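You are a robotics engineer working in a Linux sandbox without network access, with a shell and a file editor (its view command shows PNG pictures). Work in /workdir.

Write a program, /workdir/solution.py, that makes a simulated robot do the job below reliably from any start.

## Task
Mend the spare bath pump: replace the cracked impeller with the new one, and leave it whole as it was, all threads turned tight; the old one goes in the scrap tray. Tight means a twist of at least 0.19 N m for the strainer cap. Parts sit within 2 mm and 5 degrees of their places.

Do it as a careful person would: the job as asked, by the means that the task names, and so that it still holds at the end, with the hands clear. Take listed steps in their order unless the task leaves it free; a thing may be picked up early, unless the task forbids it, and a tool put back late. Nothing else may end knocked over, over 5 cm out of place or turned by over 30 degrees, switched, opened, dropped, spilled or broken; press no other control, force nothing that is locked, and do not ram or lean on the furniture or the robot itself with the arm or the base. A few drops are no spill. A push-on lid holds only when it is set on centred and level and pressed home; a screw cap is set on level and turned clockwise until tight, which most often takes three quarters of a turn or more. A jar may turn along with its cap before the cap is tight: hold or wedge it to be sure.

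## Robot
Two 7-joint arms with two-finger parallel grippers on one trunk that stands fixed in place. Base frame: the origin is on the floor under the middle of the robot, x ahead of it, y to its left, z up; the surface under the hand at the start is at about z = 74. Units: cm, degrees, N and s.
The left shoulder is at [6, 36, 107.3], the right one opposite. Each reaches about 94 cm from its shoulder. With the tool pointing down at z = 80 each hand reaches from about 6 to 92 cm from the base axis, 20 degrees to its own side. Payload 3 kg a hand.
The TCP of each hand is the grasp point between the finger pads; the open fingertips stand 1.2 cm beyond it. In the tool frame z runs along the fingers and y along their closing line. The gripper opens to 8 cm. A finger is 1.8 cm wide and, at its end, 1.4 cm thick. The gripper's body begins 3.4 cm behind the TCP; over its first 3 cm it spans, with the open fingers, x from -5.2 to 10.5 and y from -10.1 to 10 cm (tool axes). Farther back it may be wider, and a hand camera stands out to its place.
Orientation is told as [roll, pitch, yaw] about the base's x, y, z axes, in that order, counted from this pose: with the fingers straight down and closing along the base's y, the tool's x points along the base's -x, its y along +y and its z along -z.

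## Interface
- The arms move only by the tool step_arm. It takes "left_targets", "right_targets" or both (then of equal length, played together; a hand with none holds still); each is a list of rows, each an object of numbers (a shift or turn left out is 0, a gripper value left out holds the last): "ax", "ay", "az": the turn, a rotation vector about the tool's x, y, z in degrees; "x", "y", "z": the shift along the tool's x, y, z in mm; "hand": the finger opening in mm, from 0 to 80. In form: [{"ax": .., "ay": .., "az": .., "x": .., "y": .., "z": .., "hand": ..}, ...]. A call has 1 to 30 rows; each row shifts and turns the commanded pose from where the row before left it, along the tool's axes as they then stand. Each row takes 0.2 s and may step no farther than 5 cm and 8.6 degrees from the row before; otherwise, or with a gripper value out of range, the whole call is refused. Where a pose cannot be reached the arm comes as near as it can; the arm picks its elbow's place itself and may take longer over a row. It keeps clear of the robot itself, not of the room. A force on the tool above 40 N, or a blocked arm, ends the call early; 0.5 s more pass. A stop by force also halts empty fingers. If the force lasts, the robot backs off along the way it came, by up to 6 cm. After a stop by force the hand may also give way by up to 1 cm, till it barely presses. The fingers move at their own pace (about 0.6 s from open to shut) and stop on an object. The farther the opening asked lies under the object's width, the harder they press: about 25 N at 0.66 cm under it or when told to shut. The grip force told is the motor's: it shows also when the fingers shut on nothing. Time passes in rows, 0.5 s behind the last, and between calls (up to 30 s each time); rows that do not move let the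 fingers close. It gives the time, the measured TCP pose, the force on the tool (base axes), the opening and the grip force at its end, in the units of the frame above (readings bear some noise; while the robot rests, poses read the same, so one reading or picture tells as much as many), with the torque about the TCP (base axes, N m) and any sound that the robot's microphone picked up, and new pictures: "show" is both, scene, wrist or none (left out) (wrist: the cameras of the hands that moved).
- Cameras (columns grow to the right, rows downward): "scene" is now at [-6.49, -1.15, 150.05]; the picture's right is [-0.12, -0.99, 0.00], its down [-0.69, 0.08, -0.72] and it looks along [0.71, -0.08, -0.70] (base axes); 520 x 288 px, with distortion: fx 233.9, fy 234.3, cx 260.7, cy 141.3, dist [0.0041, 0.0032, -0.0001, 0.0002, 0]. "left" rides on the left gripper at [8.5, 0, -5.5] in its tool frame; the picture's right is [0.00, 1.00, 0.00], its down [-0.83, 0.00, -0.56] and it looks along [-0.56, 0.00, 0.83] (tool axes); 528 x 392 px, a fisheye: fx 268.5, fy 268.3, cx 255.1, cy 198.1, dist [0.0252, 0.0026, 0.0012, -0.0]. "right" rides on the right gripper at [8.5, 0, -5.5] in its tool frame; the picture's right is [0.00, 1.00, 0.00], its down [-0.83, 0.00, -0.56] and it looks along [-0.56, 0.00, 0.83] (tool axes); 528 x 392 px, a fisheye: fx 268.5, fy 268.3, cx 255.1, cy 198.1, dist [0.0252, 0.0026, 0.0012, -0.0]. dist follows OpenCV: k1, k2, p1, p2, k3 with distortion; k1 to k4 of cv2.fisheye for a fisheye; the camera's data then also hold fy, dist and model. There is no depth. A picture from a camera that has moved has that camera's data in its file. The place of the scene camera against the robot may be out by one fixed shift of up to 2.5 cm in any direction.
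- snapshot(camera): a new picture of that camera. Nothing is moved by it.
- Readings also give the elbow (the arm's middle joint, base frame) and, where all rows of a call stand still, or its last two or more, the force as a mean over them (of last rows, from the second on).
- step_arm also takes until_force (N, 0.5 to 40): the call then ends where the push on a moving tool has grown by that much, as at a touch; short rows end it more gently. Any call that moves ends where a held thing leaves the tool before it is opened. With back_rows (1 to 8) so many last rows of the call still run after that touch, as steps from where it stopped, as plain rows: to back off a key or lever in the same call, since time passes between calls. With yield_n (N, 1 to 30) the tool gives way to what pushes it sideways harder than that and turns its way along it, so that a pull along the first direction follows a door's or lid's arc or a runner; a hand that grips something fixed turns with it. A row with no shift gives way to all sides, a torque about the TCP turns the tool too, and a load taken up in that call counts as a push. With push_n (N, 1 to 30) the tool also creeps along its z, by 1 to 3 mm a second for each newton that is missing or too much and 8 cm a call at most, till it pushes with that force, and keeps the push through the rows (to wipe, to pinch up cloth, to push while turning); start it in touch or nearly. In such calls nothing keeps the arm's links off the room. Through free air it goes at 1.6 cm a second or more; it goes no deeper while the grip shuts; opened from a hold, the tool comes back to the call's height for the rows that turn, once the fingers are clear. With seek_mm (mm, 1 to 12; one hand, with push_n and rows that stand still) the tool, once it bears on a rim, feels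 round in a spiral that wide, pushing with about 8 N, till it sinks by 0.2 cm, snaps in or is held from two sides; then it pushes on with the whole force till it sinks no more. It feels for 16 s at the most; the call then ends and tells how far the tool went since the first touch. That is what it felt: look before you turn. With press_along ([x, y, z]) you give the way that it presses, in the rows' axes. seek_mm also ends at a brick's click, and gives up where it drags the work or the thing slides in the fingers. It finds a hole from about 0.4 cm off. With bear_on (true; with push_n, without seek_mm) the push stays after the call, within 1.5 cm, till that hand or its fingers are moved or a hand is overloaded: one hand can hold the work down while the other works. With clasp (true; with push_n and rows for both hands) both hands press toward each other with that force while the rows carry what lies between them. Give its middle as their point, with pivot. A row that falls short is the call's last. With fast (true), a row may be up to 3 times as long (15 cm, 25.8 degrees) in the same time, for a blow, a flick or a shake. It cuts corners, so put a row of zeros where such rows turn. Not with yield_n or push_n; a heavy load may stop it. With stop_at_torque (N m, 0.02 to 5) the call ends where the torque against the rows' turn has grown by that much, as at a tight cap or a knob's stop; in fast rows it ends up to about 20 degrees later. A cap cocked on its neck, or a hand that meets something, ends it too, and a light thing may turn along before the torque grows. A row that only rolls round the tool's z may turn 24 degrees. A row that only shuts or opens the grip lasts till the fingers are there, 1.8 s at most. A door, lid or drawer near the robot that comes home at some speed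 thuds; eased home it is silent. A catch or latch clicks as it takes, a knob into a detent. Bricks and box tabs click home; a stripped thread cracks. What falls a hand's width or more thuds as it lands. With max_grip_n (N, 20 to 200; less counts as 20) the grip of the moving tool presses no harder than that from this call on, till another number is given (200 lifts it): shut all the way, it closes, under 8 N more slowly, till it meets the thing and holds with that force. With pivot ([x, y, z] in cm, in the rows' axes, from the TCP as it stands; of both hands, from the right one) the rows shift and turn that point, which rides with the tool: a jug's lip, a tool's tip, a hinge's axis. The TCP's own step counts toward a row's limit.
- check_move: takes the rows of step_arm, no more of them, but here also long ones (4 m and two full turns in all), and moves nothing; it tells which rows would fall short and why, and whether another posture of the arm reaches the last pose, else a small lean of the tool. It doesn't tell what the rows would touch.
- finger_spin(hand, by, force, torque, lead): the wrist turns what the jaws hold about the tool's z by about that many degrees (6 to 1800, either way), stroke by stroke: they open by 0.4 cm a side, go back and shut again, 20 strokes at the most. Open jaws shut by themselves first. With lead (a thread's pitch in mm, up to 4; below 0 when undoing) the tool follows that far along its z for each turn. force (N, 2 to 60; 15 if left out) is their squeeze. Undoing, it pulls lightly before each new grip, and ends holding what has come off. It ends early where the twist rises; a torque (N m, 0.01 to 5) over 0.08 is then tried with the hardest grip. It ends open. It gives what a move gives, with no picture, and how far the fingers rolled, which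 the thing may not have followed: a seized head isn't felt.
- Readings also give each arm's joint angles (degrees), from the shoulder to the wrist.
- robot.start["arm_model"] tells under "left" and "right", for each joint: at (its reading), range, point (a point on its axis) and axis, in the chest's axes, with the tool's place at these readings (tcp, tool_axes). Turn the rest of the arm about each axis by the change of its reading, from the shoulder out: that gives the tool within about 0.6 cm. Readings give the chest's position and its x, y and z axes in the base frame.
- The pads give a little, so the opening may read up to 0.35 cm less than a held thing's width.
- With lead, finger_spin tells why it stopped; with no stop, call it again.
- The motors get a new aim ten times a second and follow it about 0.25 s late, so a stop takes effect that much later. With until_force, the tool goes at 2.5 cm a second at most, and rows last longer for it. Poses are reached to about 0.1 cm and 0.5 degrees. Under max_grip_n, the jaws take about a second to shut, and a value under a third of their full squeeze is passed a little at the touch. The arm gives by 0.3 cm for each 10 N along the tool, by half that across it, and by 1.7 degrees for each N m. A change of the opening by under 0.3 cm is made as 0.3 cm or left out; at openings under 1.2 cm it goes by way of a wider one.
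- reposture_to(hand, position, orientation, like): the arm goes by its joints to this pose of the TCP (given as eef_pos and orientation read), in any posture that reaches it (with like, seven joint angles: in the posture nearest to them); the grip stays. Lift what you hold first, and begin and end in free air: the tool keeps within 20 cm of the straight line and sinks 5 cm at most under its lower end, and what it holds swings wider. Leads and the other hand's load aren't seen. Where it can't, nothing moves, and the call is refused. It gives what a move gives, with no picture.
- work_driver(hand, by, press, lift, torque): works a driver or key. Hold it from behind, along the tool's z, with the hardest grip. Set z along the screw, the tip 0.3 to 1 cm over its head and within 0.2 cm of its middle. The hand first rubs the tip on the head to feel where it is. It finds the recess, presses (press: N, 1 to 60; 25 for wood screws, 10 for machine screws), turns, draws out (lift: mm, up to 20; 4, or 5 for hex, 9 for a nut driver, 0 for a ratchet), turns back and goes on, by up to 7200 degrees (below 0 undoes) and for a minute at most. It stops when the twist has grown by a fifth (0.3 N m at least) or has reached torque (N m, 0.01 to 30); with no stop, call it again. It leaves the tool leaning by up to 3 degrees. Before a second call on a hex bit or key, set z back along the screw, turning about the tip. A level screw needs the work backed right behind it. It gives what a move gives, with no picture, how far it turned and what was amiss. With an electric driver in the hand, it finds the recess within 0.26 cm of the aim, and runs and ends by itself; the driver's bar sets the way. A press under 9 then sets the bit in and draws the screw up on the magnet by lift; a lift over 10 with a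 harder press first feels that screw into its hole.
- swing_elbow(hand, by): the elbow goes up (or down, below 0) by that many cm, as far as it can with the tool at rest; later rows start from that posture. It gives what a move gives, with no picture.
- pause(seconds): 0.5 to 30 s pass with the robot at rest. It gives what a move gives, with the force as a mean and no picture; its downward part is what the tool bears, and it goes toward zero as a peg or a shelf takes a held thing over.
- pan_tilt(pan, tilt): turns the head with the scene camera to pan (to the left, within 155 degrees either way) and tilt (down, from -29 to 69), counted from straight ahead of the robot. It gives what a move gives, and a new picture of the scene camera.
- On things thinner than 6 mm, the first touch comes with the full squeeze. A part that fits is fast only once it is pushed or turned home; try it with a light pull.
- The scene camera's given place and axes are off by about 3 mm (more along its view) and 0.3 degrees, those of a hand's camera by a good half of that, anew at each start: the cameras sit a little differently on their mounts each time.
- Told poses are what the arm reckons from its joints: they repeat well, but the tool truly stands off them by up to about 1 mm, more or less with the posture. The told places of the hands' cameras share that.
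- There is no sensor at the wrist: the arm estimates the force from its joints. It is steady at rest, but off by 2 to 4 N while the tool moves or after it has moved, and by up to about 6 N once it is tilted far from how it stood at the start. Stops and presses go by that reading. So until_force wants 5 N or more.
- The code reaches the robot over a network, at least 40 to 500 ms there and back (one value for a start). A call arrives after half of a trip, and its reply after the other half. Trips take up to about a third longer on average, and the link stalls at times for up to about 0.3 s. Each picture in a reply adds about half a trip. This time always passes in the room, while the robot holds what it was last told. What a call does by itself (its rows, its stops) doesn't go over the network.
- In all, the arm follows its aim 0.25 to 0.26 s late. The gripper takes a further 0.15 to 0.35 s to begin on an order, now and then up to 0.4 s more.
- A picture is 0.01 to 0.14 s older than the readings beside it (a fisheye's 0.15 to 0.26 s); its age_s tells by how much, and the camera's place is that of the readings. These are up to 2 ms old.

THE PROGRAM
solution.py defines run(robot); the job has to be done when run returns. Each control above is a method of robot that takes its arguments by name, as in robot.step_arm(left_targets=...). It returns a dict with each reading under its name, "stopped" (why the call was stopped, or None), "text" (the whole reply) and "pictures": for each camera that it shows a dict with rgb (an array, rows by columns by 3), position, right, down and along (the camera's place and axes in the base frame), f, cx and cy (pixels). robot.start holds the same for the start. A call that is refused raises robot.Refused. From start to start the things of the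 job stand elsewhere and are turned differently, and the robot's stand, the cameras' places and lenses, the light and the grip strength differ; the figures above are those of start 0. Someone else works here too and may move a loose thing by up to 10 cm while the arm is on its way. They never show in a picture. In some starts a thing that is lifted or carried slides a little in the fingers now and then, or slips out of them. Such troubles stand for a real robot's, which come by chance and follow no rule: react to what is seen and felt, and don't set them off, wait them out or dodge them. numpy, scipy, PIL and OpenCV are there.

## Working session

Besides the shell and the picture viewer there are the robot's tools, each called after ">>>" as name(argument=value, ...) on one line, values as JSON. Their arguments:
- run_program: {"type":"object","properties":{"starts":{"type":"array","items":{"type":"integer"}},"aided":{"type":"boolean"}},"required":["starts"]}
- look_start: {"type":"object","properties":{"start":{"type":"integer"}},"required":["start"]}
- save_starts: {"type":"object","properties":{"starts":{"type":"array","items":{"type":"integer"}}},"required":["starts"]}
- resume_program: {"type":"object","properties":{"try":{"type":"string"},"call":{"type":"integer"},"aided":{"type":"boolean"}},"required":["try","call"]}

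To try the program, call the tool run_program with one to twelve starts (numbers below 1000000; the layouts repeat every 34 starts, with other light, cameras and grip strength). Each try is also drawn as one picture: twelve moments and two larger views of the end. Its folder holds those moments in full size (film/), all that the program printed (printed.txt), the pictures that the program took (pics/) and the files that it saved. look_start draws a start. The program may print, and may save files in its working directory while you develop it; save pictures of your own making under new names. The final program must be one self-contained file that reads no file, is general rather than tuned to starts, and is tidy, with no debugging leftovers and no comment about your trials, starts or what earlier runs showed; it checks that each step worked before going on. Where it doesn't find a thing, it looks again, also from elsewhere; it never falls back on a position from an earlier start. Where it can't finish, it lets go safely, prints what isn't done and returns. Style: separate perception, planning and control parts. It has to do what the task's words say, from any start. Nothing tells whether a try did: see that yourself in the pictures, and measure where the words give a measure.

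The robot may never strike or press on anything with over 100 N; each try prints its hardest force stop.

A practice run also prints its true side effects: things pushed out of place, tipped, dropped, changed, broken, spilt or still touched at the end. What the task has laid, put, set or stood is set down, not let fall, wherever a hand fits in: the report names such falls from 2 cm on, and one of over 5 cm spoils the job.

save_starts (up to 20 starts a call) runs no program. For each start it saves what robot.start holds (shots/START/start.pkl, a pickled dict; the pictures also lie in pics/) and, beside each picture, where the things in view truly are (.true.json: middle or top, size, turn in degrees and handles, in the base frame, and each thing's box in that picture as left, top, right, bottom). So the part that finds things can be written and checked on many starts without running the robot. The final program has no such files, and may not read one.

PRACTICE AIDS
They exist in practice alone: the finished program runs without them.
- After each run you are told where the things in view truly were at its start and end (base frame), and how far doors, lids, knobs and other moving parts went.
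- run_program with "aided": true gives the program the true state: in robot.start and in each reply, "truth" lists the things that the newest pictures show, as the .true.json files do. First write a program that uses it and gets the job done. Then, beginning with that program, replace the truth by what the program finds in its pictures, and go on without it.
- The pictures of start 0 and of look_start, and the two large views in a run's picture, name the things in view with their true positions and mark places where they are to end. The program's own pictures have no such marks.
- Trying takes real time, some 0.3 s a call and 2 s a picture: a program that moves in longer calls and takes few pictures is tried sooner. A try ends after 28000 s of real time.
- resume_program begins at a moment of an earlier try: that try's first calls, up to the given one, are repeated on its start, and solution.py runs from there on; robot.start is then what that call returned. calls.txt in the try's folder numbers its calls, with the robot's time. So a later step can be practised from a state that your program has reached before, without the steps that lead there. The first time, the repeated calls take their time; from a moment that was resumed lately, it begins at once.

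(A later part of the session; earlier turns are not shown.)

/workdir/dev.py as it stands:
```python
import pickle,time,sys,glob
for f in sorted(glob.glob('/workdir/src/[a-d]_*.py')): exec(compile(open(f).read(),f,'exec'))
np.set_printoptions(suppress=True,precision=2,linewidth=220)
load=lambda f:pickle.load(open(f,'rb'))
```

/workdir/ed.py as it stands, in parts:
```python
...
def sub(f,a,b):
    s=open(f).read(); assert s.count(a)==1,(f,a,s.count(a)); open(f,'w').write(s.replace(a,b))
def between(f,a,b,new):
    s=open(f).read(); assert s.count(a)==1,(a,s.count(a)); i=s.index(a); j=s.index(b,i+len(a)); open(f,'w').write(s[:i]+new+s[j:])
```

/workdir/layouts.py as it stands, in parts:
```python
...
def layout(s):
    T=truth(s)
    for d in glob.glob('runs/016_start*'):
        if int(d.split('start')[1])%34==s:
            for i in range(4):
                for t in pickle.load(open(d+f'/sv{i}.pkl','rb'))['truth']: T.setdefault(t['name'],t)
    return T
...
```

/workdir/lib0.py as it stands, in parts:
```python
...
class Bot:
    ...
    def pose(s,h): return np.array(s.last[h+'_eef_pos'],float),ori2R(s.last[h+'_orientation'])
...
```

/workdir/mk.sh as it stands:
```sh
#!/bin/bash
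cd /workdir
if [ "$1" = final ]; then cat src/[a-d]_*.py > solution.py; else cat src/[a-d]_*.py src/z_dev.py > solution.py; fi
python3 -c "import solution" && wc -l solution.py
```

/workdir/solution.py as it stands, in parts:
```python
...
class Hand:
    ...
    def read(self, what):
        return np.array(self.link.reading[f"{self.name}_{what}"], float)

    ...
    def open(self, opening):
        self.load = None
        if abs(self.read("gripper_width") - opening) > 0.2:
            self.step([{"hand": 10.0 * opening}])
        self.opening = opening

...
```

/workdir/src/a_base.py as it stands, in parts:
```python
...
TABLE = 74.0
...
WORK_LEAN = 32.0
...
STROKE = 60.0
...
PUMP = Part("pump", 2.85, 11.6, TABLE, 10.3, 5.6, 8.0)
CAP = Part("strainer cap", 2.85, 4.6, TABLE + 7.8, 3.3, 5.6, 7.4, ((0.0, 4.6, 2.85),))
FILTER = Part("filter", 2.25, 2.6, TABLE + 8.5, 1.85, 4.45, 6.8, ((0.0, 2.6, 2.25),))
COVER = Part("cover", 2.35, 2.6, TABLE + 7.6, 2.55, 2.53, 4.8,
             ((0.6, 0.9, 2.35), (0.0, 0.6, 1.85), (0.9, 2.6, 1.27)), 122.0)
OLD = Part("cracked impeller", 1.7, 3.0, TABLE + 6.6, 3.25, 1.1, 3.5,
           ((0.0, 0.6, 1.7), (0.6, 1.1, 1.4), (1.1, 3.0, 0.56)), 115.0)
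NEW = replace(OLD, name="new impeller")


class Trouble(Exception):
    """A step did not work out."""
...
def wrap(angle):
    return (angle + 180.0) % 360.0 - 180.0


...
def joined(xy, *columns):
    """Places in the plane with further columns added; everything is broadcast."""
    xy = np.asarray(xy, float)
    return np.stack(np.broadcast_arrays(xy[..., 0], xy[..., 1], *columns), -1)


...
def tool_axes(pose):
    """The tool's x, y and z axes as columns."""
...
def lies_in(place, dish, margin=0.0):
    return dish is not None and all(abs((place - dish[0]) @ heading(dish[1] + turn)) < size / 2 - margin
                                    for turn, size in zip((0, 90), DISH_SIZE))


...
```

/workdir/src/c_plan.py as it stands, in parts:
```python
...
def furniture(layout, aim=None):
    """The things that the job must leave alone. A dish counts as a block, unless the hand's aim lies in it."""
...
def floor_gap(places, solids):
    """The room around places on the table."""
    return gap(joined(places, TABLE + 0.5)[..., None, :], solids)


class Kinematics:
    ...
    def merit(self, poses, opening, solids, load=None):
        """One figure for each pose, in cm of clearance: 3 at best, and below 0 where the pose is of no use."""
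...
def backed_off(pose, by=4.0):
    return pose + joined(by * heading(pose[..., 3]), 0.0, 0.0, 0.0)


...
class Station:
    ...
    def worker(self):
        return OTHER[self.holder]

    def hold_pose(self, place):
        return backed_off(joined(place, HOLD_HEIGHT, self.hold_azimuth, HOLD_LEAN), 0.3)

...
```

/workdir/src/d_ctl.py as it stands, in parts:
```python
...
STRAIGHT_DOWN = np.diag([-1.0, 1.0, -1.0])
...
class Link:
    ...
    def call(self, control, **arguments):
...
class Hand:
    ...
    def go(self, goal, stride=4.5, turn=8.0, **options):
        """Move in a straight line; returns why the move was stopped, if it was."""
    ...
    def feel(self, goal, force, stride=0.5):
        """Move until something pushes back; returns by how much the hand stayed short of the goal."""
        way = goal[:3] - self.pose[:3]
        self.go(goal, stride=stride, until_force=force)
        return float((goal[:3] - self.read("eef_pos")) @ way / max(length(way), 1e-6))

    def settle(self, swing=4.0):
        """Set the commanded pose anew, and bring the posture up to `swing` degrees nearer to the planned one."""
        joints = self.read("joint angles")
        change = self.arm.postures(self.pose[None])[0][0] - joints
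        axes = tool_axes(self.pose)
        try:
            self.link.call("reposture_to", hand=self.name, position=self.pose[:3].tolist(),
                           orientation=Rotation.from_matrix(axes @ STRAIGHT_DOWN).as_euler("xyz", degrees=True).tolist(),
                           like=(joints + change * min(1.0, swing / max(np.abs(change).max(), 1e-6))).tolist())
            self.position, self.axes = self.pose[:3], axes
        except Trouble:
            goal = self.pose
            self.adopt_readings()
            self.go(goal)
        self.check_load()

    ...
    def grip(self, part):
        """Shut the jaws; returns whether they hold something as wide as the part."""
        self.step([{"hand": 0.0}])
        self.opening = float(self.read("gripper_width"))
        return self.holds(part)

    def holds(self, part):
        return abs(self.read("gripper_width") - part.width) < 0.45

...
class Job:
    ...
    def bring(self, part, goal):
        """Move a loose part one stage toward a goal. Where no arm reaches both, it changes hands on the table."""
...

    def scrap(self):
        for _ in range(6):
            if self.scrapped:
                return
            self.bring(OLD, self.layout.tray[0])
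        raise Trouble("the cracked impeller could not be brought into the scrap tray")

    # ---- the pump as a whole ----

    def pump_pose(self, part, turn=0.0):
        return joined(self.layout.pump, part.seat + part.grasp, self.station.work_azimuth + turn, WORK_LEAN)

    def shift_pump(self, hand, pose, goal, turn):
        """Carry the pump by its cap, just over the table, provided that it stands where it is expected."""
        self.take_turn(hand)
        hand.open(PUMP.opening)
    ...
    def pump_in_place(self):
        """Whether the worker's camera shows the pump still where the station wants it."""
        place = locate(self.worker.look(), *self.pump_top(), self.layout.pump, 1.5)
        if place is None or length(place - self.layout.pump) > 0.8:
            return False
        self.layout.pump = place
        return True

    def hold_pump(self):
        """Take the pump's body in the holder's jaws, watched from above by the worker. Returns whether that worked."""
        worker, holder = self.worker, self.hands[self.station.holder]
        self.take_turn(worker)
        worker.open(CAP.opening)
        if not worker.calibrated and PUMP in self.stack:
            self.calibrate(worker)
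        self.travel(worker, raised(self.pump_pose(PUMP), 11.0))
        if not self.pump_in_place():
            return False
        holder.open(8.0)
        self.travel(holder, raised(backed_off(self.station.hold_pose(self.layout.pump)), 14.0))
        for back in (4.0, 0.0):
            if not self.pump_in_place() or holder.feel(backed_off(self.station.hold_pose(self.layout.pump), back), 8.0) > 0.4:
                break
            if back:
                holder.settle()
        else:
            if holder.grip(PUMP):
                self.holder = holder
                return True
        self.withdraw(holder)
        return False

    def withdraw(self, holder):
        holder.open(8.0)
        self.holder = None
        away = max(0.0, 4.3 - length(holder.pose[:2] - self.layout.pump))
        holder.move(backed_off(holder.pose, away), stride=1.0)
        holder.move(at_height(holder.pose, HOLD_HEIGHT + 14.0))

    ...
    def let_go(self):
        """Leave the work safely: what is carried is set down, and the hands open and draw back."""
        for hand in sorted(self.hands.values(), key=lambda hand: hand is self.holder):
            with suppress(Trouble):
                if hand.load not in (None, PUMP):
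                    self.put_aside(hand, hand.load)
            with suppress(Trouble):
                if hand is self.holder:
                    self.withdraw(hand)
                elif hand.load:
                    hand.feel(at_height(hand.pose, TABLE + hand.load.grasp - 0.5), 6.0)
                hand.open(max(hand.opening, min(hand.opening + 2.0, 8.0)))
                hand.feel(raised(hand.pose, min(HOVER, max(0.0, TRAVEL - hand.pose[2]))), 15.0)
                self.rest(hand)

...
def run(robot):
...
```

```bash
cd /workdir && cat src/b_see.py; cat src/z_dev.py; cat lg.sh
```

```text
# ======================================================================================================
# Perception
# ======================================================================================================

class View:
    """A hand camera's picture, as logarithms of the light in each colour against that of the green table."""

    def __init__(self, picture, misplacement=(0.0, 0.0)):
        self.picture = picture
        self.image_axes = np.array([picture["right"], picture["down"]]).T
        self.eye = np.array(picture["position"]) + self.image_axes @ misplacement
        light = np.log(picture["rgb"].astype(np.float32) + 10.0)
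        rows, columns = np.indices(light.shape[:2])
        down, aside = rows - picture["cy"], np.abs(columns - picture["cx"])
        own_hand = (down > 140) | ((down > 50) & (aside > 80) & (aside < 100 + 1.2 * down))
        self.unhidden = (~own_hand & (np.hypot(down, aside) < 290)).astype(np.float32)
        red, blue = tints(light)
        table = (self.unhidden > 0) & (red < -0.03) & (red > -0.5) & (np.abs(blue) < 0.35)
        if table.mean() > 0.05:
            light -= np.median(light[table][:, 1]) + np.float32([np.median(red[table]), 0, np.median(blue[table])])
        self.light = light

    def project(self, points):
        camera = self.picture
        x, y, z = ((points - self.eye) @ np.array(camera[axis]) for axis in ("right", "down", "along"))
        off_axis = np.maximum(np.hypot(x, y), 1e-9)
        angle = np.arctan2(off_axis, z)
        scale = angle * np.polyval([*camera["dist"][3::-1], 1.0], angle ** 2) / off_axis
        return (np.float32(camera["f"] * x * scale + camera["cx"]), np.float32(camera["fy"] * y * scale + camera["cy"]))

    def blank(self, points):
        """Paint what the hull of some points covers in the table's colour."""
        corners = np.int32(np.stack(self.project(points), -1))
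        cv2.fillConvexPoly(self.light, cv2.convexHull(corners), (0, 0, 0))

    def sample(self, points):
        """The light at a sheet of points, and whether each is in plain sight."""
        columns, rows = self.project(points)
        return (cv2.remap(self.light, columns, rows, cv2.INTER_CUBIC, borderMode=cv2.BORDER_REPLICATE),
                cv2.remap(self.unhidden, columns, rows, cv2.INTER_NEAREST))


def tints(light):
    return light[..., 0] - light[..., 1], light[..., 2] - light[..., 1]


def over(value, edge, softness=0.1):
    return np.clip(0.5 + (value - edge) / softness, 0.0, 1.0)


def looks(colour, light):
    """How well light fits a colour, from 0 to 1."""
    red, blue = tints(light)
    if colour == "white":
        return np.clip(np.minimum(light[..., 0], light[..., 2]) + 0.1, 0.0, 0.8) / 0.8
    if colour == "red":
        return np.clip(red / 0.7, 0.0, 1.0) * over(blue, -0.22)
    if colour == "teal":
        return over(-red, 0.2, 0.2) * over(0.42, blue)
    if colour == "blue":
        return over(-red, 0.1) * over(blue, 0.36)
    if colour == "orange":
        return over(red, 0.55, 0.2) * over(-blue, 0.3, 0.2)
    if colour == "brown":
        return over(red, 0.27) * over(0.7, red, 0.2) * over(-blue, 0.03)
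    if colour == "grey":
        return over(red, 0.0) * over(0.27, red) * over(blue, 0.05) * over(0.35, blue) * over(0.1, light[..., 1], 0.3)
    return np.maximum(over(-blue, 0.4) * over(red, 0.1), over(blue, 0.35) * over(red, -0.3))    # cloth


def correlate(image, kernel):
    return cv2.filter2D(np.float32(image), -1, np.float32(kernel), borderType=cv2.BORDER_CONSTANT)


def offsets(half, cell):
    steps = np.arange(-round(half / cell), round(half / cell) + 1) * cell
    return lattice(steps, steps)


class Chart:
    """What several views together show on level planes over the table."""

    CELL = 0.4

    def __init__(self, views, low=(22.0, -72.0), high=(115.0, 72.0)):
        self.views = views
        self.grid = lattice(*(np.arange(a, b, self.CELL) for a, b in zip(low, high)))

    def colour(self, colour, z, unseen=0.0):
        total, weights = 1e-3 * unseen, 1e-3
        points = joined(self.grid, z)
        for view in self.views:
            light, seen = view.sample(points)
            weight = cv2.blur(seen, (5, 5)) * seen * ((view.eye[2] - z) / length(points - view.eye)) ** 3
            total, weights = total + weight * looks(colour, light), weights + weight
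        return total / weights

    def best(self, scores, allowed):
        scores = np.where(allowed, scores, -1.0)
        index = np.unravel_index(scores.argmax(), scores.shape)
        return float(scores[index]), self.grid[index]

    def match(self, image, pattern, half, yaws, allowed):
        """The best (score, centre, yaw) for a pattern given as a function of its own two coordinates."""
        around, results = offsets(half, self.CELL), []
        for yaw in yaws:
            kernel = pattern(around @ heading(yaw), around @ heading(yaw + 90))
            results.append((*self.best(correlate(image, kernel / kernel[kernel > 0].sum()), allowed(yaw)), yaw))
        return max(results, key=lambda result: result[0])

    def spot(self, colour, z, radius, allowed):
        disc = length(offsets(radius, self.CELL)) <= radius
        return self.best(correlate(self.colour(colour, z), disc / disc.sum()), allowed)

    def leaflet(self):
        def foot(ahead, aside):
            edge = np.clip(-ahead / self.CELL, -1, 1) * over(2.0, np.abs(ahead), self.CELL)
            return edge * (2 * over(LEAFLET_WIDTH / 2, np.abs(aside), self.CELL) - 1) * (np.abs(aside) < 25)

        def faces_the_table(yaw):
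            return ((np.array([68.0, 0.0]) - self.grid) @ heading(yaw) > 0) & (np.abs(self.grid[..., 1]) < 35)

        white = self.colour("white", TABLE)
        yaws = np.concatenate([np.arange(-36, 37, 2), np.arange(144, 217, 2)])
        score, centre, yaw = self.match(white, foot, 26, yaws, faces_the_table)
        return (centre, yaw) if score > 0.08 else None

    def dish(self, colour, allowed):
        def rim(along, across):
            outside = np.maximum(np.abs(along) - DISH_SIZE[0] / 2, np.abs(across) - DISH_SIZE[1] / 2)
            kernel = np.clip(-outside / self.CELL, -1, 1) * (np.abs(outside + 0.5) < 2.5)
            return np.where(kernel > 0, kernel, kernel * kernel[kernel > 0].sum() / -kernel[kernel < 0].sum())

        image = self.colour(colour, TABLE + 1.0, 0.4)
        score, centre, yaw = self.match(image, rim, 11, range(0, 180, 4), lambda _: allowed)
        return (centre, yaw) if score > 0.15 else None

    def heaps(self):
        cloth = cv2.morphologyEx(np.uint8(self.colour("cloth", TABLE + 2.0) > 0.4), cv2.MORPH_OPEN, np.ones((7, 7)))
        contours, _ = cv2.findContours(cloth, cv2.RETR_EXTERNAL, cv2.CHAIN_APPROX_SIMPLE)
        outlines = [cv2.approxPolyDP(cv2.convexHull(c), 2, True)[:, 0] for c in contours
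                    if cv2.contourArea(c) * self.CELL ** 2 > 50]
        return [self.grid[outline[:, 1], outline[:, 0]] for outline in outlines]

    def clear_of(self, leaflet, heaps):
        """Where neither the leaflet with its pictures of the parts nor a heap of clothes shows."""
        clear = (np.abs(self.grid[..., 1]) < 55) & (self.grid[..., 0] > 35) & (self.grid[..., 0] < 98)
        if leaflet:
            away = self.grid - leaflet[0]
            ahead, aside = away @ heading(leaflet[1]), np.abs(away @ heading(leaflet[1] + 90))
            clear &= (ahead > 3.0) | (aside > LEAFLET_WIDTH / 2 + 5 - ahead)
        for outline in heaps:
            clear &= prism(outline, TABLE + 1).distance(joined(self.grid, TABLE - 2)) > 1.0
        return clear


def read_layout(views):
    """Everything that the overview shows; what it does not show stays None."""
    chart, layout = Chart(views), Layout()
    layout.leaflet, layout.heaps = chart.leaflet(), chart.heaps()
    clear = chart.clear_of(layout.leaflet, layout.heaps)
    layout.dish, layout.tray = chart.dish("white", clear), chart.dish("red", clear)
    score, place = chart.spot("teal", TABLE + PUMP.height, 2.5, clear)
    if score > 0.2:
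        layout.pump = place
    score, place = chart.spot("orange", TABLE + 1.2, 1.5, clear)
    if score > 0.2:
        layout.parts[NEW] = (place, layout.floor_at(place))
    return layout


def find_dish(view, colour, around):
    chart = Chart([view], around - 24.0, around + 24.0)
    return chart.dish(colour, length(chart.grid - around) < 12.0)


@dataclass(frozen=True)
class Shape:
    """How a round thing shows from above. Heights count from its foot."""
    rings: tuple          # (height, radius, weight) of each round edge
    colour: str = None
    patch: tuple = None   # (height, inner radius, outer radius) of where it has that colour
    spokes: tuple = None  # the same, of where its edges run outward
    least_fit: float = 0.2


IMPELLER_RINGS = ((0.25, 1.68, 2), (3.0, 0.58, 1))
SHAPES = {
    PUMP: Shape(((11.3, 2.8, 1),), spokes=(11.6, 1.1, 2.0), least_fit=0.25),
    CAP: Shape(((4.3, 2.8, 1),), spokes=(4.6, 1.1, 2.0), least_fit=0.25),
    FILTER: Shape(((2.5, 2.22, 1),), "blue", (2.6, 0.0, 2.0)),
    COVER: Shape(((0.9, 2.35, 1), (2.6, 0.83, 1)), "grey", (0.9, 1.4, 2.2)),
    OLD: Shape(IMPELLER_RINGS, "brown", (3.0, 0.0, 0.5)),
    NEW: Shape(IMPELLER_RINGS, "orange", (1.5, 0.0, 1.2)),
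}
UPSIDE_DOWN = {
    CAP: Shape(((4.6, 2.8, 1), (4.6, 2.45, 3)), "teal", (4.6, 1.0, 2.8), least_fit=0.3),
    FILTER: Shape(((2.5, 2.22, 1), (2.6, 1.3, 3)), "blue", (2.6, 1.4, 2.1), least_fit=0.15),
    COVER: Shape(((2.6, 1.87, 1), (2.6, 0.83, 1), (2.0, 2.35, 2)), "grey", (2.6, 1.0, 1.8), least_fit=0.18),
}
COLOURS = {CAP: "teal", FILTER: "blue", COVER: "grey", OLD: "brown", NEW: "orange"}
NECK = Shape(((8.2, 1.83, 1), (8.2, 2.4, 1), (7.0, 2.8, 1)))
FINE = 0.06


def edge_directions(view, points):
    """Edges on a level sheet of points: complex numbers up to size 1, at twice the angle of the edge's normal."""
    light = cv2.GaussianBlur(view.sample(points)[0], (0, 0), 0.9)
    slope = cv2.Sobel(light, cv2.CV_32F, 0, 1) + 1j * cv2.Sobel(light, cv2.CV_32F, 1, 0)
    strength = np.float32((np.abs(slope) ** 2).sum(-1))
    return (slope ** 2).sum(-1) / (cv2.dilate(strength, np.ones((5, 5))) + 0.25 ** 2)


def find_round(view, shape, foot, around, reach):
    """The centre, within `reach` of `around`, where a shape with its foot at that height fits best, and the fit."""
    nearby = offsets(3.0, FINE)
    distance, twice = length(nearby), np.exp(2j * np.radians(bearing(nearby)))
    grid = around + offsets(reach + 3.1, FINE)

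    def roundness(height, zone):
        edges, kernel = edge_directions(view, joined(grid, foot + height)), twice * zone / zone.sum()
        return correlate(edges.real, kernel.real) + correlate(edges.imag, kernel.imag)

    terms = [(weight, roundness(height, np.exp(-0.5 * ((distance - radius) / 0.05) ** 2)))
             for height, radius, weight in shape.rings]
    if shape.spokes:
        height, inner, outer = shape.spokes
        terms.append((2, -roundness(height, (distance > inner) & (distance < outer))))
    fit = sum(weight * term for weight, term in terms) / sum(weight for weight, _ in terms)
    if shape.colour:
        height, inner, outer = shape.patch
        zone = (distance >= inner) & (distance < outer)
        share = correlate(looks(shape.colour, view.sample(joined(grid, foot + height))[0]), zone / zone.sum())
        fit = fit * np.clip(share / 0.4, 0.0, 1.0)
    fit = np.where(length(grid - around) <= reach, fit, 0.0)
    i, j = np.unravel_index(fit.argmax(), fit.shape)
    if fit[i, j] <= 0:
        return around, 0.0
    peak = np.s_[i - 3:i + 4, j - 3:j + 4]
    weights = np.maximum(fit[peak] - 0.8 * fit[i, j], 0.0)
    return (grid[peak] * weights[..., None]).sum((0, 1)) / weights.sum(), float(fit[i, j])


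def locate(view, shape, foot, around, reach):
    """Where a shape plainly stands, or None."""
    place, fit = find_round(view, shape, foot, around, reach)
    return place if fit > shape.least_fit else None


def outline_on_side(part, top, eye_height, nearby):
    """What a part on its side, with its top toward an azimuth, covers around its waist when seen from above."""
    tilt = math.radians(part.side_tilt)
    axis, across = joined(math.sin(tilt) * heading(top), math.cos(tilt)), joined(heading(top + 90.0), 0.0)
    rim = circle((0, 0), 1.0, 24) @ np.array([across, np.cross(axis, across)])
    cell, mask = length(nearby[0, 1] - nearby[0, 0]), np.zeros(nearby.shape[:2], np.uint8)
    for *ends, radius in part.drums:
        points = np.vstack([(end - part.waist()) * axis + radius * rim for end in ends])
        seen = points[:, :2] * eye_height / (eye_height - points[:, 2:])
        corners = np.int32(16 * (seen - nearby[0, 0])[:, ::-1] / cell)
        cv2.fillConvexPoly(mask, cv2.convexHull(corners), 255, cv2.LINE_AA, 4)
    return cv2.GaussianBlur(np.float32(mask) / 255, (0, 0), 0.8)


def find_on_side(view, part, floor, around, reach):
    """Where the waist of a part that lies on its side is, the fit, and the way its top points.

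    The outline tells that; for the cap, so do its slots. The filter looks the same from either end."""
    z = floor + part.waist_height(part.side_tilt)
    nearby, grid = offsets(5.0, 2 * FINE), around + offsets(reach + 5.0, 2 * FINE)
    edges = edge_directions(view, joined(grid, z))
    colour, results = looks(COLOURS[part], view.sample(joined(grid, z))[0]), []
    for top in np.arange(0.0, 180.0 if part is FILTER else 360.0, 6.0):
        inside = outline_on_side(part, top, view.eye[2] - z, nearby)
        kernel = (cv2.Sobel(inside, cv2.CV_32F, 0, 1) + 1j * cv2.Sobel(inside, cv2.CV_32F, 1, 0)) ** 2
        kernel /= np.abs(kernel).sum()
        if part is CAP:
            slots = (np.abs(nearby @ heading(top) - 0.65) < 1.35) & (np.abs(nearby @ heading(top + 90.0)) < 2.0)
            kernel = 0.6 * kernel - 0.4 * np.exp(2j * np.radians(top)) * slots / slots.sum()
        fit = correlate(edges.real, kernel.real) + correlate(edges.imag, kernel.imag)
        margin = cv2.dilate(inside, np.ones((13, 13))) - inside
        contrast = np.maximum(correlate(colour, inside / inside.sum() - margin / margin.sum()), 0.0)
        score = fit * contrast ** 2 * (length(grid - around) <= reach)
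        index = np.unravel_index(score.argmax(), score.shape)
        results.append((score[index], grid[index], float(fit[index] * min(contrast[index] / 0.4, 1.0)), top))
    return max(results, key=lambda result: result[0])[1:]


def find_anyhow(view, part, floor, around, reach):
    """How a part best seems to lie: (place, fit, tilt, the ways in which its top may point)."""
    place, fit, top = find_on_side(view, part, floor, around, reach)
    guesses = [(place, fit, part.side_tilt, [top, top + 180.0] if part is FILTER else [top]),
               (*find_round(view, SHAPES[part], floor, around, reach), 0.0, [])]
    if part in UPSIDE_DOWN:
        place, fit = find_round(view, UPSIDE_DOWN[part], floor, around, reach)
        guesses.append((place, fit * Shape.least_fit / UPSIDE_DOWN[part].least_fit, 180.0, np.arange(0.0, 360.0, 15.0)))
    return max(guesses, key=lambda guess: guess[1])


def find_patch(view, colour, z, around, reach):
    """The middle of what shows in a colour within `reach` of a place, or None if there is little of it."""
    grid = around + offsets(reach, FINE)
    area = FINE ** 2 * looks(colour, view.sample(joined(grid, z))[0]) * (length(grid - around) < reach)
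    return (grid * area[..., None]).sum((0, 1)) / area.sum() if area.sum() > 3.0 else None


def find_barb(views, centre):
    """The direction of the hose barb, which shows as a pale stub beside the cap, and how plainly it shows."""
    directions = np.arange(0.0, 360.0, 2.0)
    total, weights = 0.0, 0.3
    for view in views:
        strips = []
        for aside in (-1.15, -0.95, -0.25, 0.0, 0.25, 0.95, 1.15):
            places = (centre + np.linspace(3.5, 4.7, 7)[:, None] * heading(directions)[:, None]
                      + aside * heading(directions + 90)[:, None])
            light, seen = view.sample(joined(places, BARB_HEIGHT + 0.2))
            for z in np.linspace(BARB_HEIGHT - 6.0, TABLE + PUMP.height, 12):
                on_ray = places + (view.eye[:2] - places) * (z - BARB_HEIGHT) / (view.eye[2] - BARB_HEIGHT)
                seen = seen * (length(on_ray - centre) > PUMP.radius + 0.15)
            strips.append((np.clip(tints(light)[0], -0.1, 0.3) + 0.25 * light[..., 1], seen))
        pale, seen = np.array([strip[0] for strip in strips]), np.prod([strip[1] for strip in strips], 0)
        contrast = pale[2:5].mean(0) - np.maximum(pale[:2].mean(0), pale[5:].mean(0))
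        weight = seen * (20.0 / length(view.eye - joined(centre, BARB_HEIGHT))) ** 2
        total, weights = total + (weight * np.clip(contrast, -0.05, 0.3)).sum(1), weights + weight.sum(1)
    score = total / weights
    score = sum(np.roll(score, k) for k in range(-2, 3)) / 5
    return float(directions[score.argmax()]), float(score.max())


def camera_misplacement(views, places, top):
    """How far a camera sits off its told place, from where it saw one thing while turned different ways about it."""
    equations = []
    for view, place in zip(views, places):
        ray = joined(place, top) - view.eye
        slide = view.image_axes[:2] - np.outer(ray[:2] / ray[2], view.image_axes[2])
        equations.append(np.hstack([np.eye(2), -slide]))
    solution = np.linalg.lstsq(np.vstack(equations), np.concatenate(places), rcond=None)[0]
    misfit = np.abs(np.vstack(equations) @ solution - np.concatenate(places)).max()
    return solution[2:], misfit


def find_height(view, shape, foot, around):
    """The height of a shape's foot, told by how large it shows from close by, and the fit."""
    feet = foot + np.arange(-0.6, 1.41, 0.1)
    fits = np.array([find_round(view, shape, z, around, 0.5)[1] for z in feet])
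    weights = np.maximum(fits - 0.8 * fits.max(), 0.0) + 1e-9
    return float(feet @ weights / weights.sum()), float(fits.max())


# ---- development wrapper ----
import pickle as _pk, sys as _sys, time as _time, traceback as _tb
_NAMES={PUMP:'strainer cap',CAP:'strainer cap',FILTER:'pump filter',COVER:'pump cover',OLD:'cracked impeller',NEW:'new impeller'}
np.set_printoptions(suppress=True,precision=2,linewidth=200)
_LOG=[]; _S={'n':0,'t':0,'calls':0,'truth':{}}
def _who():
    f=_sys._getframe(2); out=[]; part=''
    while f:
        if isinstance(f.f_locals.get('self'),Job) and f.f_code.co_name not in('run','wrapped','take_apart','build_up','clear_up'):
            out.append(f.f_code.co_name)
            if not part and isinstance(f.f_locals.get('part'),Part): part=f.f_locals['part'].name
        f=f.f_back
    return '/'.join(out[::-1])+':'+part.replace(' ','_')
def _log(*a): _LOG.append('%6.1f c%d '%(_S['t'],_S['calls'])+' '.join(str(x) for x in a))
class _Proxy:
    def __init__(s,r): s._r=r; s.start=r.start; s.Refused=r.Refused
    def __getattr__(s,name):
        def call(**kw):
            try: r=getattr(s._r,name)(**kw)
            except s._r.Refused as e: _log('REFUSED',name,_who(),e); raise
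            _S['t']=r.get('time',_S['t']); _S['calls']+=1
            if name=='snapshot':
                p=r['pictures'][kw['camera']]; _S['n']+=1; p['n']=_S['n']; p['who']=_who(); p['truth']=r.get('truth'); p['cam']=kw['camera']
                p['hand']={h:(x.pose.copy(),x.misplacement.copy(),x.load and x.load.name) for h,x in _S['job'].hands.items()}
                _pk.dump({k:v for k,v in p.items()},open('v%03d.pkl'%_S['n'],'wb'))
            else:
                h=kw.get('hand') or ('left' if 'left_targets' in kw else 'right'); o=OTHER[h]
                skip=('time','eef_pos','orientation','force:','ft_torque','gripper_width','joint angles','elbow','chest','head pan','joints allow')
                ex=[l for l in r['text'].split('\n') if not any(k in l[:28] for k in skip)]
                rows=kw.get(h+'_targets') or []
                _log(name[:4],h[0],_who(),len(rows),{k:v for k,v in kw.items() if k in('until_force','stop_at_torque')} or '',rows[0].get('hand','') if rows else '',r[h+'_eef_pos'],'F',r[h+'_force'],'Tz',r[h+'_ft_torque'][2],r[o+'_ft_torque'][2],'w',r[h+'_gripper_width'],r[h+'_grip_force'],'j4',r[h+'_joint angles'][3],('STOP '+r['stopped']) if r['stopped'] else '',' | '.join(ex))
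            return r
        return call
_find_round=find_round
def find_round(view,shape,foot,around,reach):
    p,fit=_find_round(view,shape,foot,around,reach)
    if _sys._getframe(1).f_code.co_name not in('find_height','find_anyhow','<listcomp>','<genexpr>'):
        parts=[k for k,v in SHAPES.items() if v is shape]; n=_NAMES[parts[0]] if parts else 'neck'
        t=[t for t in view.picture.get('truth') or [] if t['name']==n]
        _log('SEE v%03d'%view.picture['n'],_who(),n.replace(' ','_'),'foot %.2f'%foot,p,'fit %.2f'%fit,'off',p-around,*(('err',p-t[0]['centre'][:2],t[0]['foot_top_z'],'tilt',t[0]['tilt']) if t else ()))
    return p,fit
def _trace(name):
    f=globals()[name]
    def g(*a,**k):
        r=f(*a,**k); _log('CALC',name,str(r).replace('\n',' ').replace('array','')[:700]); return r
    globals()[name]=g
for _n in('find_height','camera_misplacement','find_barb','plan_station'): _trace(_n)
_trace('find_dish'); _trace('find_patch'); _trace('plan_tipping')
_fa=find_anyhow
def find_anyhow(view,part,floor,around,reach):
    r=_fa(view,part,floor,around,reach); t=[t for t in view.picture.get('truth') or [] if t['name']==_NAMES[part]]
    _log('ANY v%03d'%view.picture['n'],_who(),r[0],'fit %.2f'%r[1],r[2],np.array(r[3][:2]),*(('true',t[0]['centre'],t[0]['tilt']) if t else ())); return r
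_PARTS={'PUMP':PUMP,'CAP':CAP,'FILTER':FILTER,'COVER':COVER,'OLD':OLD,'NEW':NEW}; _PN={v:k for k,v in _PARTS.items()}
def _dump(job,tag):
    L,s=job.layout,job.station; keyed=lambda d:{_PN[k]:v for k,v in d.items()}
    _pk.dump(dict(layout=dict(vars(L),parts=keyed(L.parts),fallen=keyed(L.fallen)),station=dict(vars(s),spots=keyed(s.spots)),holder=job.holder and job.holder.name,home=job.home,
        stack=[_PN[p] for p in job.stack],seated=keyed(job.seated),scrapped=job.scrapped,
        hands={h:dict(pose=x.pose,position=x.position,axes=x.axes,opening=x.opening,misplacement=x.misplacement,calibrated=x.calibrated,load=_PN.get(x.load),stood=keyed(x.stood)) for h,x in job.hands.items()},
        start={k:job.link.robot.start[k] for k in('arm_model','chest position','chest axes')}),open('s%03d_%s.pkl'%(_S['calls'],tag),'wb'))
def _restore(robot,path):
    d=_pk.load(open(path,'rb')); parts=lambda d:{_PARTS[k]:v for k,v in d.items()}
    robot.start={**robot.start,**d['start']}; job=Job(robot)
    job.layout=Layout(**dict(d['layout'],parts=parts(d['layout']['parts']),fallen=parts(d['layout'].get('fallen',{})))); job.station=Station(**dict(d['station'],spots=parts(d['station']['spots'])))
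    job.worker=job.hands[job.station.worker]; job.holder=job.hands.get(d['holder']); job.home=d['home']; job.stack=[_PARTS[p] for p in d['stack']]
    job.seated,job.scrapped=parts(d['seated']),d['scrapped']
    for h,x in d['hands'].items(): vars(job.hands[h]).update(x,load=_PARTS.get(x['load']),stood=parts(x.get('stood',{})))
    return job
def _dumping(name):
    f=getattr(Job,name)
    def wrapped(self,*a):
        _dump(self,name+''.join('_'+_PN[p] for p in a)); return f(self,*a)
    setattr(Job,name,wrapped)
for _n in('put_in','take_out','clear_up'): _dumping(_n)
_run=run; _init=Job.__init__; _letgo=Job.let_go
def _i(self,r): _init(self,r); _S['job']=self
def _l(self): _log(_tb.format_exc()); _letgo(self)
Job.__init__=_i; Job.let_go=_l
def run(robot):
    t0=_time.time()
    try: _run(_Proxy(robot))
    except Exception as e:
        _log(_tb.format_exc()); print('CRASH',type(e).__name__,str(e)[:200])
    print('t=%.0f real=%.0f'%(_S['t'],_time.time()-t0))
    open('log.txt','w').write('\n'.join(_LOG)+'\n')
#!/bin/bash
# lg.sh run start from to [grep] [width]
awk -v a=$3 -v b=$4 '{c=substr($2,2)+0; if($2~/^c[0-9]+$/ && c>=a && c<=b) print}' runs/$1_start$2/log.txt | grep -E "${5:-.}" | sed -E 's/^ *[0-9.]* //; s/step //; s/SEE //; s/ tilt 0$//; s/  */ /g; s/.until_force.: /uf/; s/.stop_at_torque.: /st/; s/ j4 [0-9.]*//; s/stopped in (row [0-9]+) \([a-z]* hand\): /\1 /; s/; the commanded.*//; s/np.float64//g; s/strainer_cap/cap/g; s/_impeller//g; s/pump_(cover|filter)/\1/; s/\[ /[/g' | cut -c1-${6:-170}
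```

```bash
cd /workdir && cp -r src src_v4 && awk 'length>120 {print FILENAME": "FNR": "length": "$0}' src/[a-d]_*.py; cat ed.py; python3 -m pyflakes --version; ./mk.sh final; python3 - <<'E'
import ast,re
s=open('/workdir/solution.py').read()
t=ast.parse(s)
names=set()
for n in ast.walk(t):
    if isinstance(n,(ast.FunctionDef,ast.ClassDef)): names.add(n.name)
for n in t.body:
    if isinstance(n,ast.Assign):
        for x in n.targets:
            if isinstance(x,ast.Name): names.add(x.id)
    if isinstance(n,(ast.Import,ast.ImportFrom)):
        for a in n.names: names.add(a.asname or a.name)
for n in sorted(names):
    c=len(re.findall(r'\b'+n+r'\b',s))
    if c<2: print('unused',n)
for n in ast.walk(t):
    if isinstance(n,ast.FunctionDef):
        body={x.id for x in ast.walk(n) if isinstance(x,ast.Name) and isinstance(x.ctx,ast.Load)}
        for a in n.args.args:
            if a.arg not in body and a.arg!='self': print('unused arg',n.name,a.arg)
        for x in ast.walk(n):
            if isinstance(x,ast.Name) and isinstance(x.ctx,ast.Store) and x.id not in body and x.id!='_': print('unused var',n.name,x.id)
E
```

```text
src/c_plan.py: 372: 121:         ends = wrap(holds[:, 3:4] + 180.0) + np.array([-15.0, 0.0, 15.0]) + STROKE * np.array([-0.5, 0.5])[:, None, None]
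src/c_plan.py: 473: 122:     kinds_of_change = sum((nodes[:, None, part] != nodes[:, part]).any(-1) for part in (np.s_[:2], np.s_[2:3], np.s_[3:]))
src/c_plan.py: 477: 122:         costs = np.where(usable & usable[:, None] & (kinds_of_change == 1), 1.0 + duration(nodes, nodes[:, None]), np.inf)
src/d_ctl.py: 102: 121:                            orientation=Rotation.from_matrix(axes @ STRAIGHT_DOWN).as_euler("xyz", degrees=True).tolist(),
src/d_ctl.py: 272: 121:         return (place, tilt, tops) if fit > 0.15 and floor_gap(place[None], furniture(layout, place))[0] > -0.5 else None
src/d_ctl.py: 550: 126:             if not self.pump_in_place() or holder.feel(backed_off(self.station.hold_pose(self.layout.pump), back), 8.0) > 0.4:
src/d_ctl.py: 659: 121:             while worker.pose[3] > end[3] + 1.0 and worker.go(end, turn=3.0 if rise < 0.2 else 6.0, stop_at_torque=0.35):
A,B,C,D,Z=('src/'+n+'.py' for n in('a_base','b_see','c_plan','d_ctl','z_dev'))
def sub(f,a,b):
    s=open(f).read(); assert s.count(a)==1,(f,a,s.count(a)); open(f,'w').write(s.replace(a,b))
def between(f,a,b,new):
    s=open(f).read(); assert s.count(a)==1,(a,s.count(a)); i=s.index(a); j=s.index(b,i+len(a)); open(f,'w').write(s[:i]+new+s[j:])
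1871 solution.py
unused arg distance exact_heights
python3.13: No module named pyflakes
```

```bash
cd /workdir && python3 - <<'E'
from ed import *
sub(C,'''        ends = wrap(holds[:, 3:4] + 180.0) + np.array([-15.0, 0.0, 15.0]) + STROKE * np.array([-0.5, 0.5])[:, None, None]
        work_merits = worker.merit(joined(holds[:, None, :2], TABLE + PUMP.grasp, ends, WORK_LEAN), 8.0, solids).min(0)
        for hold, hold_merit, middles, merits in zip(holds, hold_merits, ends.mean(0), work_merits):
''','''        sides = wrap(holds[:, 3:4] + 180.0) + np.array([-15.0, 0.0, 15.0])
        ends = np.stack([sides - STROKE / 2, sides + STROKE / 2])
        work_merits = worker.merit(joined(holds[:, None, :2], TABLE + PUMP.grasp, ends, WORK_LEAN), 8.0, solids).min(0)
        for hold, hold_merit, middles, merits in zip(holds, hold_merits, sides, work_merits):
''')
sub(C,'''    kinds_of_change = sum((nodes[:, None, part] != nodes[:, part]).any(-1) for part in (np.s_[:2], np.s_[2:3], np.s_[3:]))
''','''    changes = nodes[:, None] != nodes
    neighbours = sum(changes[..., kind].any(-1) for kind in (np.s_[:2], np.s_[2:3], np.s_[3:])) == 1
''')
sub(C,'''usable & usable[:, None] & (kinds_of_change == 1),''','''usable & usable[:, None] & neighbours,''')
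sub(D,'''        axes = tool_axes(self.pose)
        try:
            self.link.call("reposture_to", hand=self.name, position=self.pose[:3].tolist(),
                           orientation=Rotation.from_matrix(axes @ STRAIGHT_DOWN).as_euler("xyz", degrees=True).tolist(),
''','''        axes = tool_axes(self.pose)
        angles = Rotation.from_matrix(axes @ STRAIGHT_DOWN).as_euler("xyz", degrees=True)
        try:
            self.link.call("reposture_to", hand=self.name, position=self.pose[:3].tolist(), orientation=angles.tolist(),
''')
sub(D,'''        return (place, tilt, tops) if fit > 0.15 and floor_gap(place[None], furniture(layout, place))[0] > -0.5 else None
''','''        possible = floor_gap(place[None], furniture(layout, place))[0] > -0.5
        return (place, tilt, tops) if possible and fit > 0.15 else None
''')
between(D,'''        for back in (4.0, 0.0):
''','''    def withdraw''','''        if self.approach_pump(holder, 4.0):
            holder.settle()
            if self.approach_pump(holder, 0.0) and holder.grip(PUMP):
                self.holder = holder
                return True
        self.withdraw(holder)
        return False

''')
sub(D,'''    def hold_pump(self):
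''','''    def approach_pump(self, holder, back):
        """Feel the way to `back` cm short of the pump; returns whether the pump was still there and the way free."""
        return self.pump_in_place() and holder.feel(backed_off(self.station.hold_pose(self.layout.pump), back), 8) < 0.4

    def hold_pump(self):
''')
sub(D,'''        return self.pump_in_place() and holder.feel(backed_off(self.station.hold_pose(self.layout.pump), back), 8) < 0.4
''','''        if not self.pump_in_place():
            return False
        return holder.feel(backed_off(self.station.hold_pose(self.layout.pump), back), 8.0) < 0.4
''')
sub(D,'''            while worker.pose[3] > end[3] + 1.0 and worker.go(end, turn=3.0 if rise < 0.2 else 6.0, stop_at_torque=0.35):
''','''            pace = 3.0 if rise < 0.2 else 6.0
            while worker.pose[3] > end[3] + 1.0 and worker.go(end, turn=pace, stop_at_torque=0.35):
''')
between(D,'''    def scrap(self):
''','''    # ---- the pump as a whole''','''    def scrap(self):
        for _ in range(6):
            if not self.scrapped:
                self.bring(OLD, self.layout.tray[0])
        if not lies_in(self.layout.parts[OLD][0], self.layout.tray, 1.0):
            raise Trouble("the cracked impeller could not be brought into the scrap tray")

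''')
sub(D,'''                if hand.load not in (None, PUMP):
''','''                if hand.load in LOOSE_PARTS:
''')
sub(A,'''NEW = replace(OLD, name="new impeller")
''','''NEW = replace(OLD, name="new impeller")
LOOSE_PARTS = (CAP, FILTER, COVER, OLD, NEW)
''')
E
grep -n "put_in_tray" -A0 src/d_ctl.py; sed -n '/def put_in_tray/,/def recover/p' src/d_ctl.py
```

```text
404:    def put_in_tray(self, hand):
--
461:                self.put_in_tray(hand)
--
728:                        self.put_in_tray(worker)
    def put_in_tray(self, hand):
        """Stand the carried old impeller in the scrap tray if the hand reaches it, else aside."""
        for _ in range(3):
            expected = self.layout.tray[0]
            pose = self.reach(hand, OLD, expected, DISH_FLOOR)
            if pose is None:
                break
            self.travel(hand, raised(pose, CARRY))
            tray = find_dish(hand.look(), "red", expected)
            if tray is None:
                self.put_aside(hand, OLD)
                self.layout.tray = find_dish(self.look_down_on(expected, 106.0), "red", expected) or self.layout.tray
                return
            if lies_in(expected, tray, OLD.radius + 1.0):
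                self.stand(hand, OLD, pose)
                self.scrapped = lies_in(self.layout.parts[OLD][0], tray, 1.0)
                return
            self.layout.tray = tray
        self.put_aside(hand, OLD)

    def recover(self, hand, part):
```

```bash
cd /workdir && python3 - <<'E'
from ed import *
sub(D,'''        if not lies_in(self.layout.parts[OLD][0], self.layout.tray, 1.0):
            raise Trouble("the cracked''','''        if not (self.scrapped or lies_in(self.layout.parts[OLD][0], self.layout.tray, 1.0)):
            raise Trouble("the cracked''')
s=open(D).read(); i=s.index('def run(robot):')
open(D,'w').write(s[:i]+'''def run(robot):
    job = Job(robot)
    steps = job.steps()
    for done, (_, step) in enumerate(steps):
        try:
            step()
        except Exception as trouble:    # whatever the trouble, the hands have to let go
            print(f"Stopped: {trouble}. Not done: {'; '.join(name for name, _ in steps[done:])}.")
            job.let_go()
            return
    print("The pump is mended.")
''')
E
./mk.sh; awk 'length>120 {print FILENAME": "FNR": "length": "$0}' src/[a-d]_*.py; python3 mock.py 29 1 2>&1 | cut -c1-200
```

```text
1963 solution.py
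29 ok gap (0.6, 'take_apart/unscrew/grip_cap/travel:') dq 9 calls 409 rows 1493 cpu 13 route (0.4, 2)/2 home 0.0 0 tray 0.0
1 ok gap (0.6, 'take_apart/unscrew/grip_cap/travel:') dq 12 calls 409 rows 1525 cpu 11 route (0.5, 2)/3 home 0.0 0 tray 0.0
```

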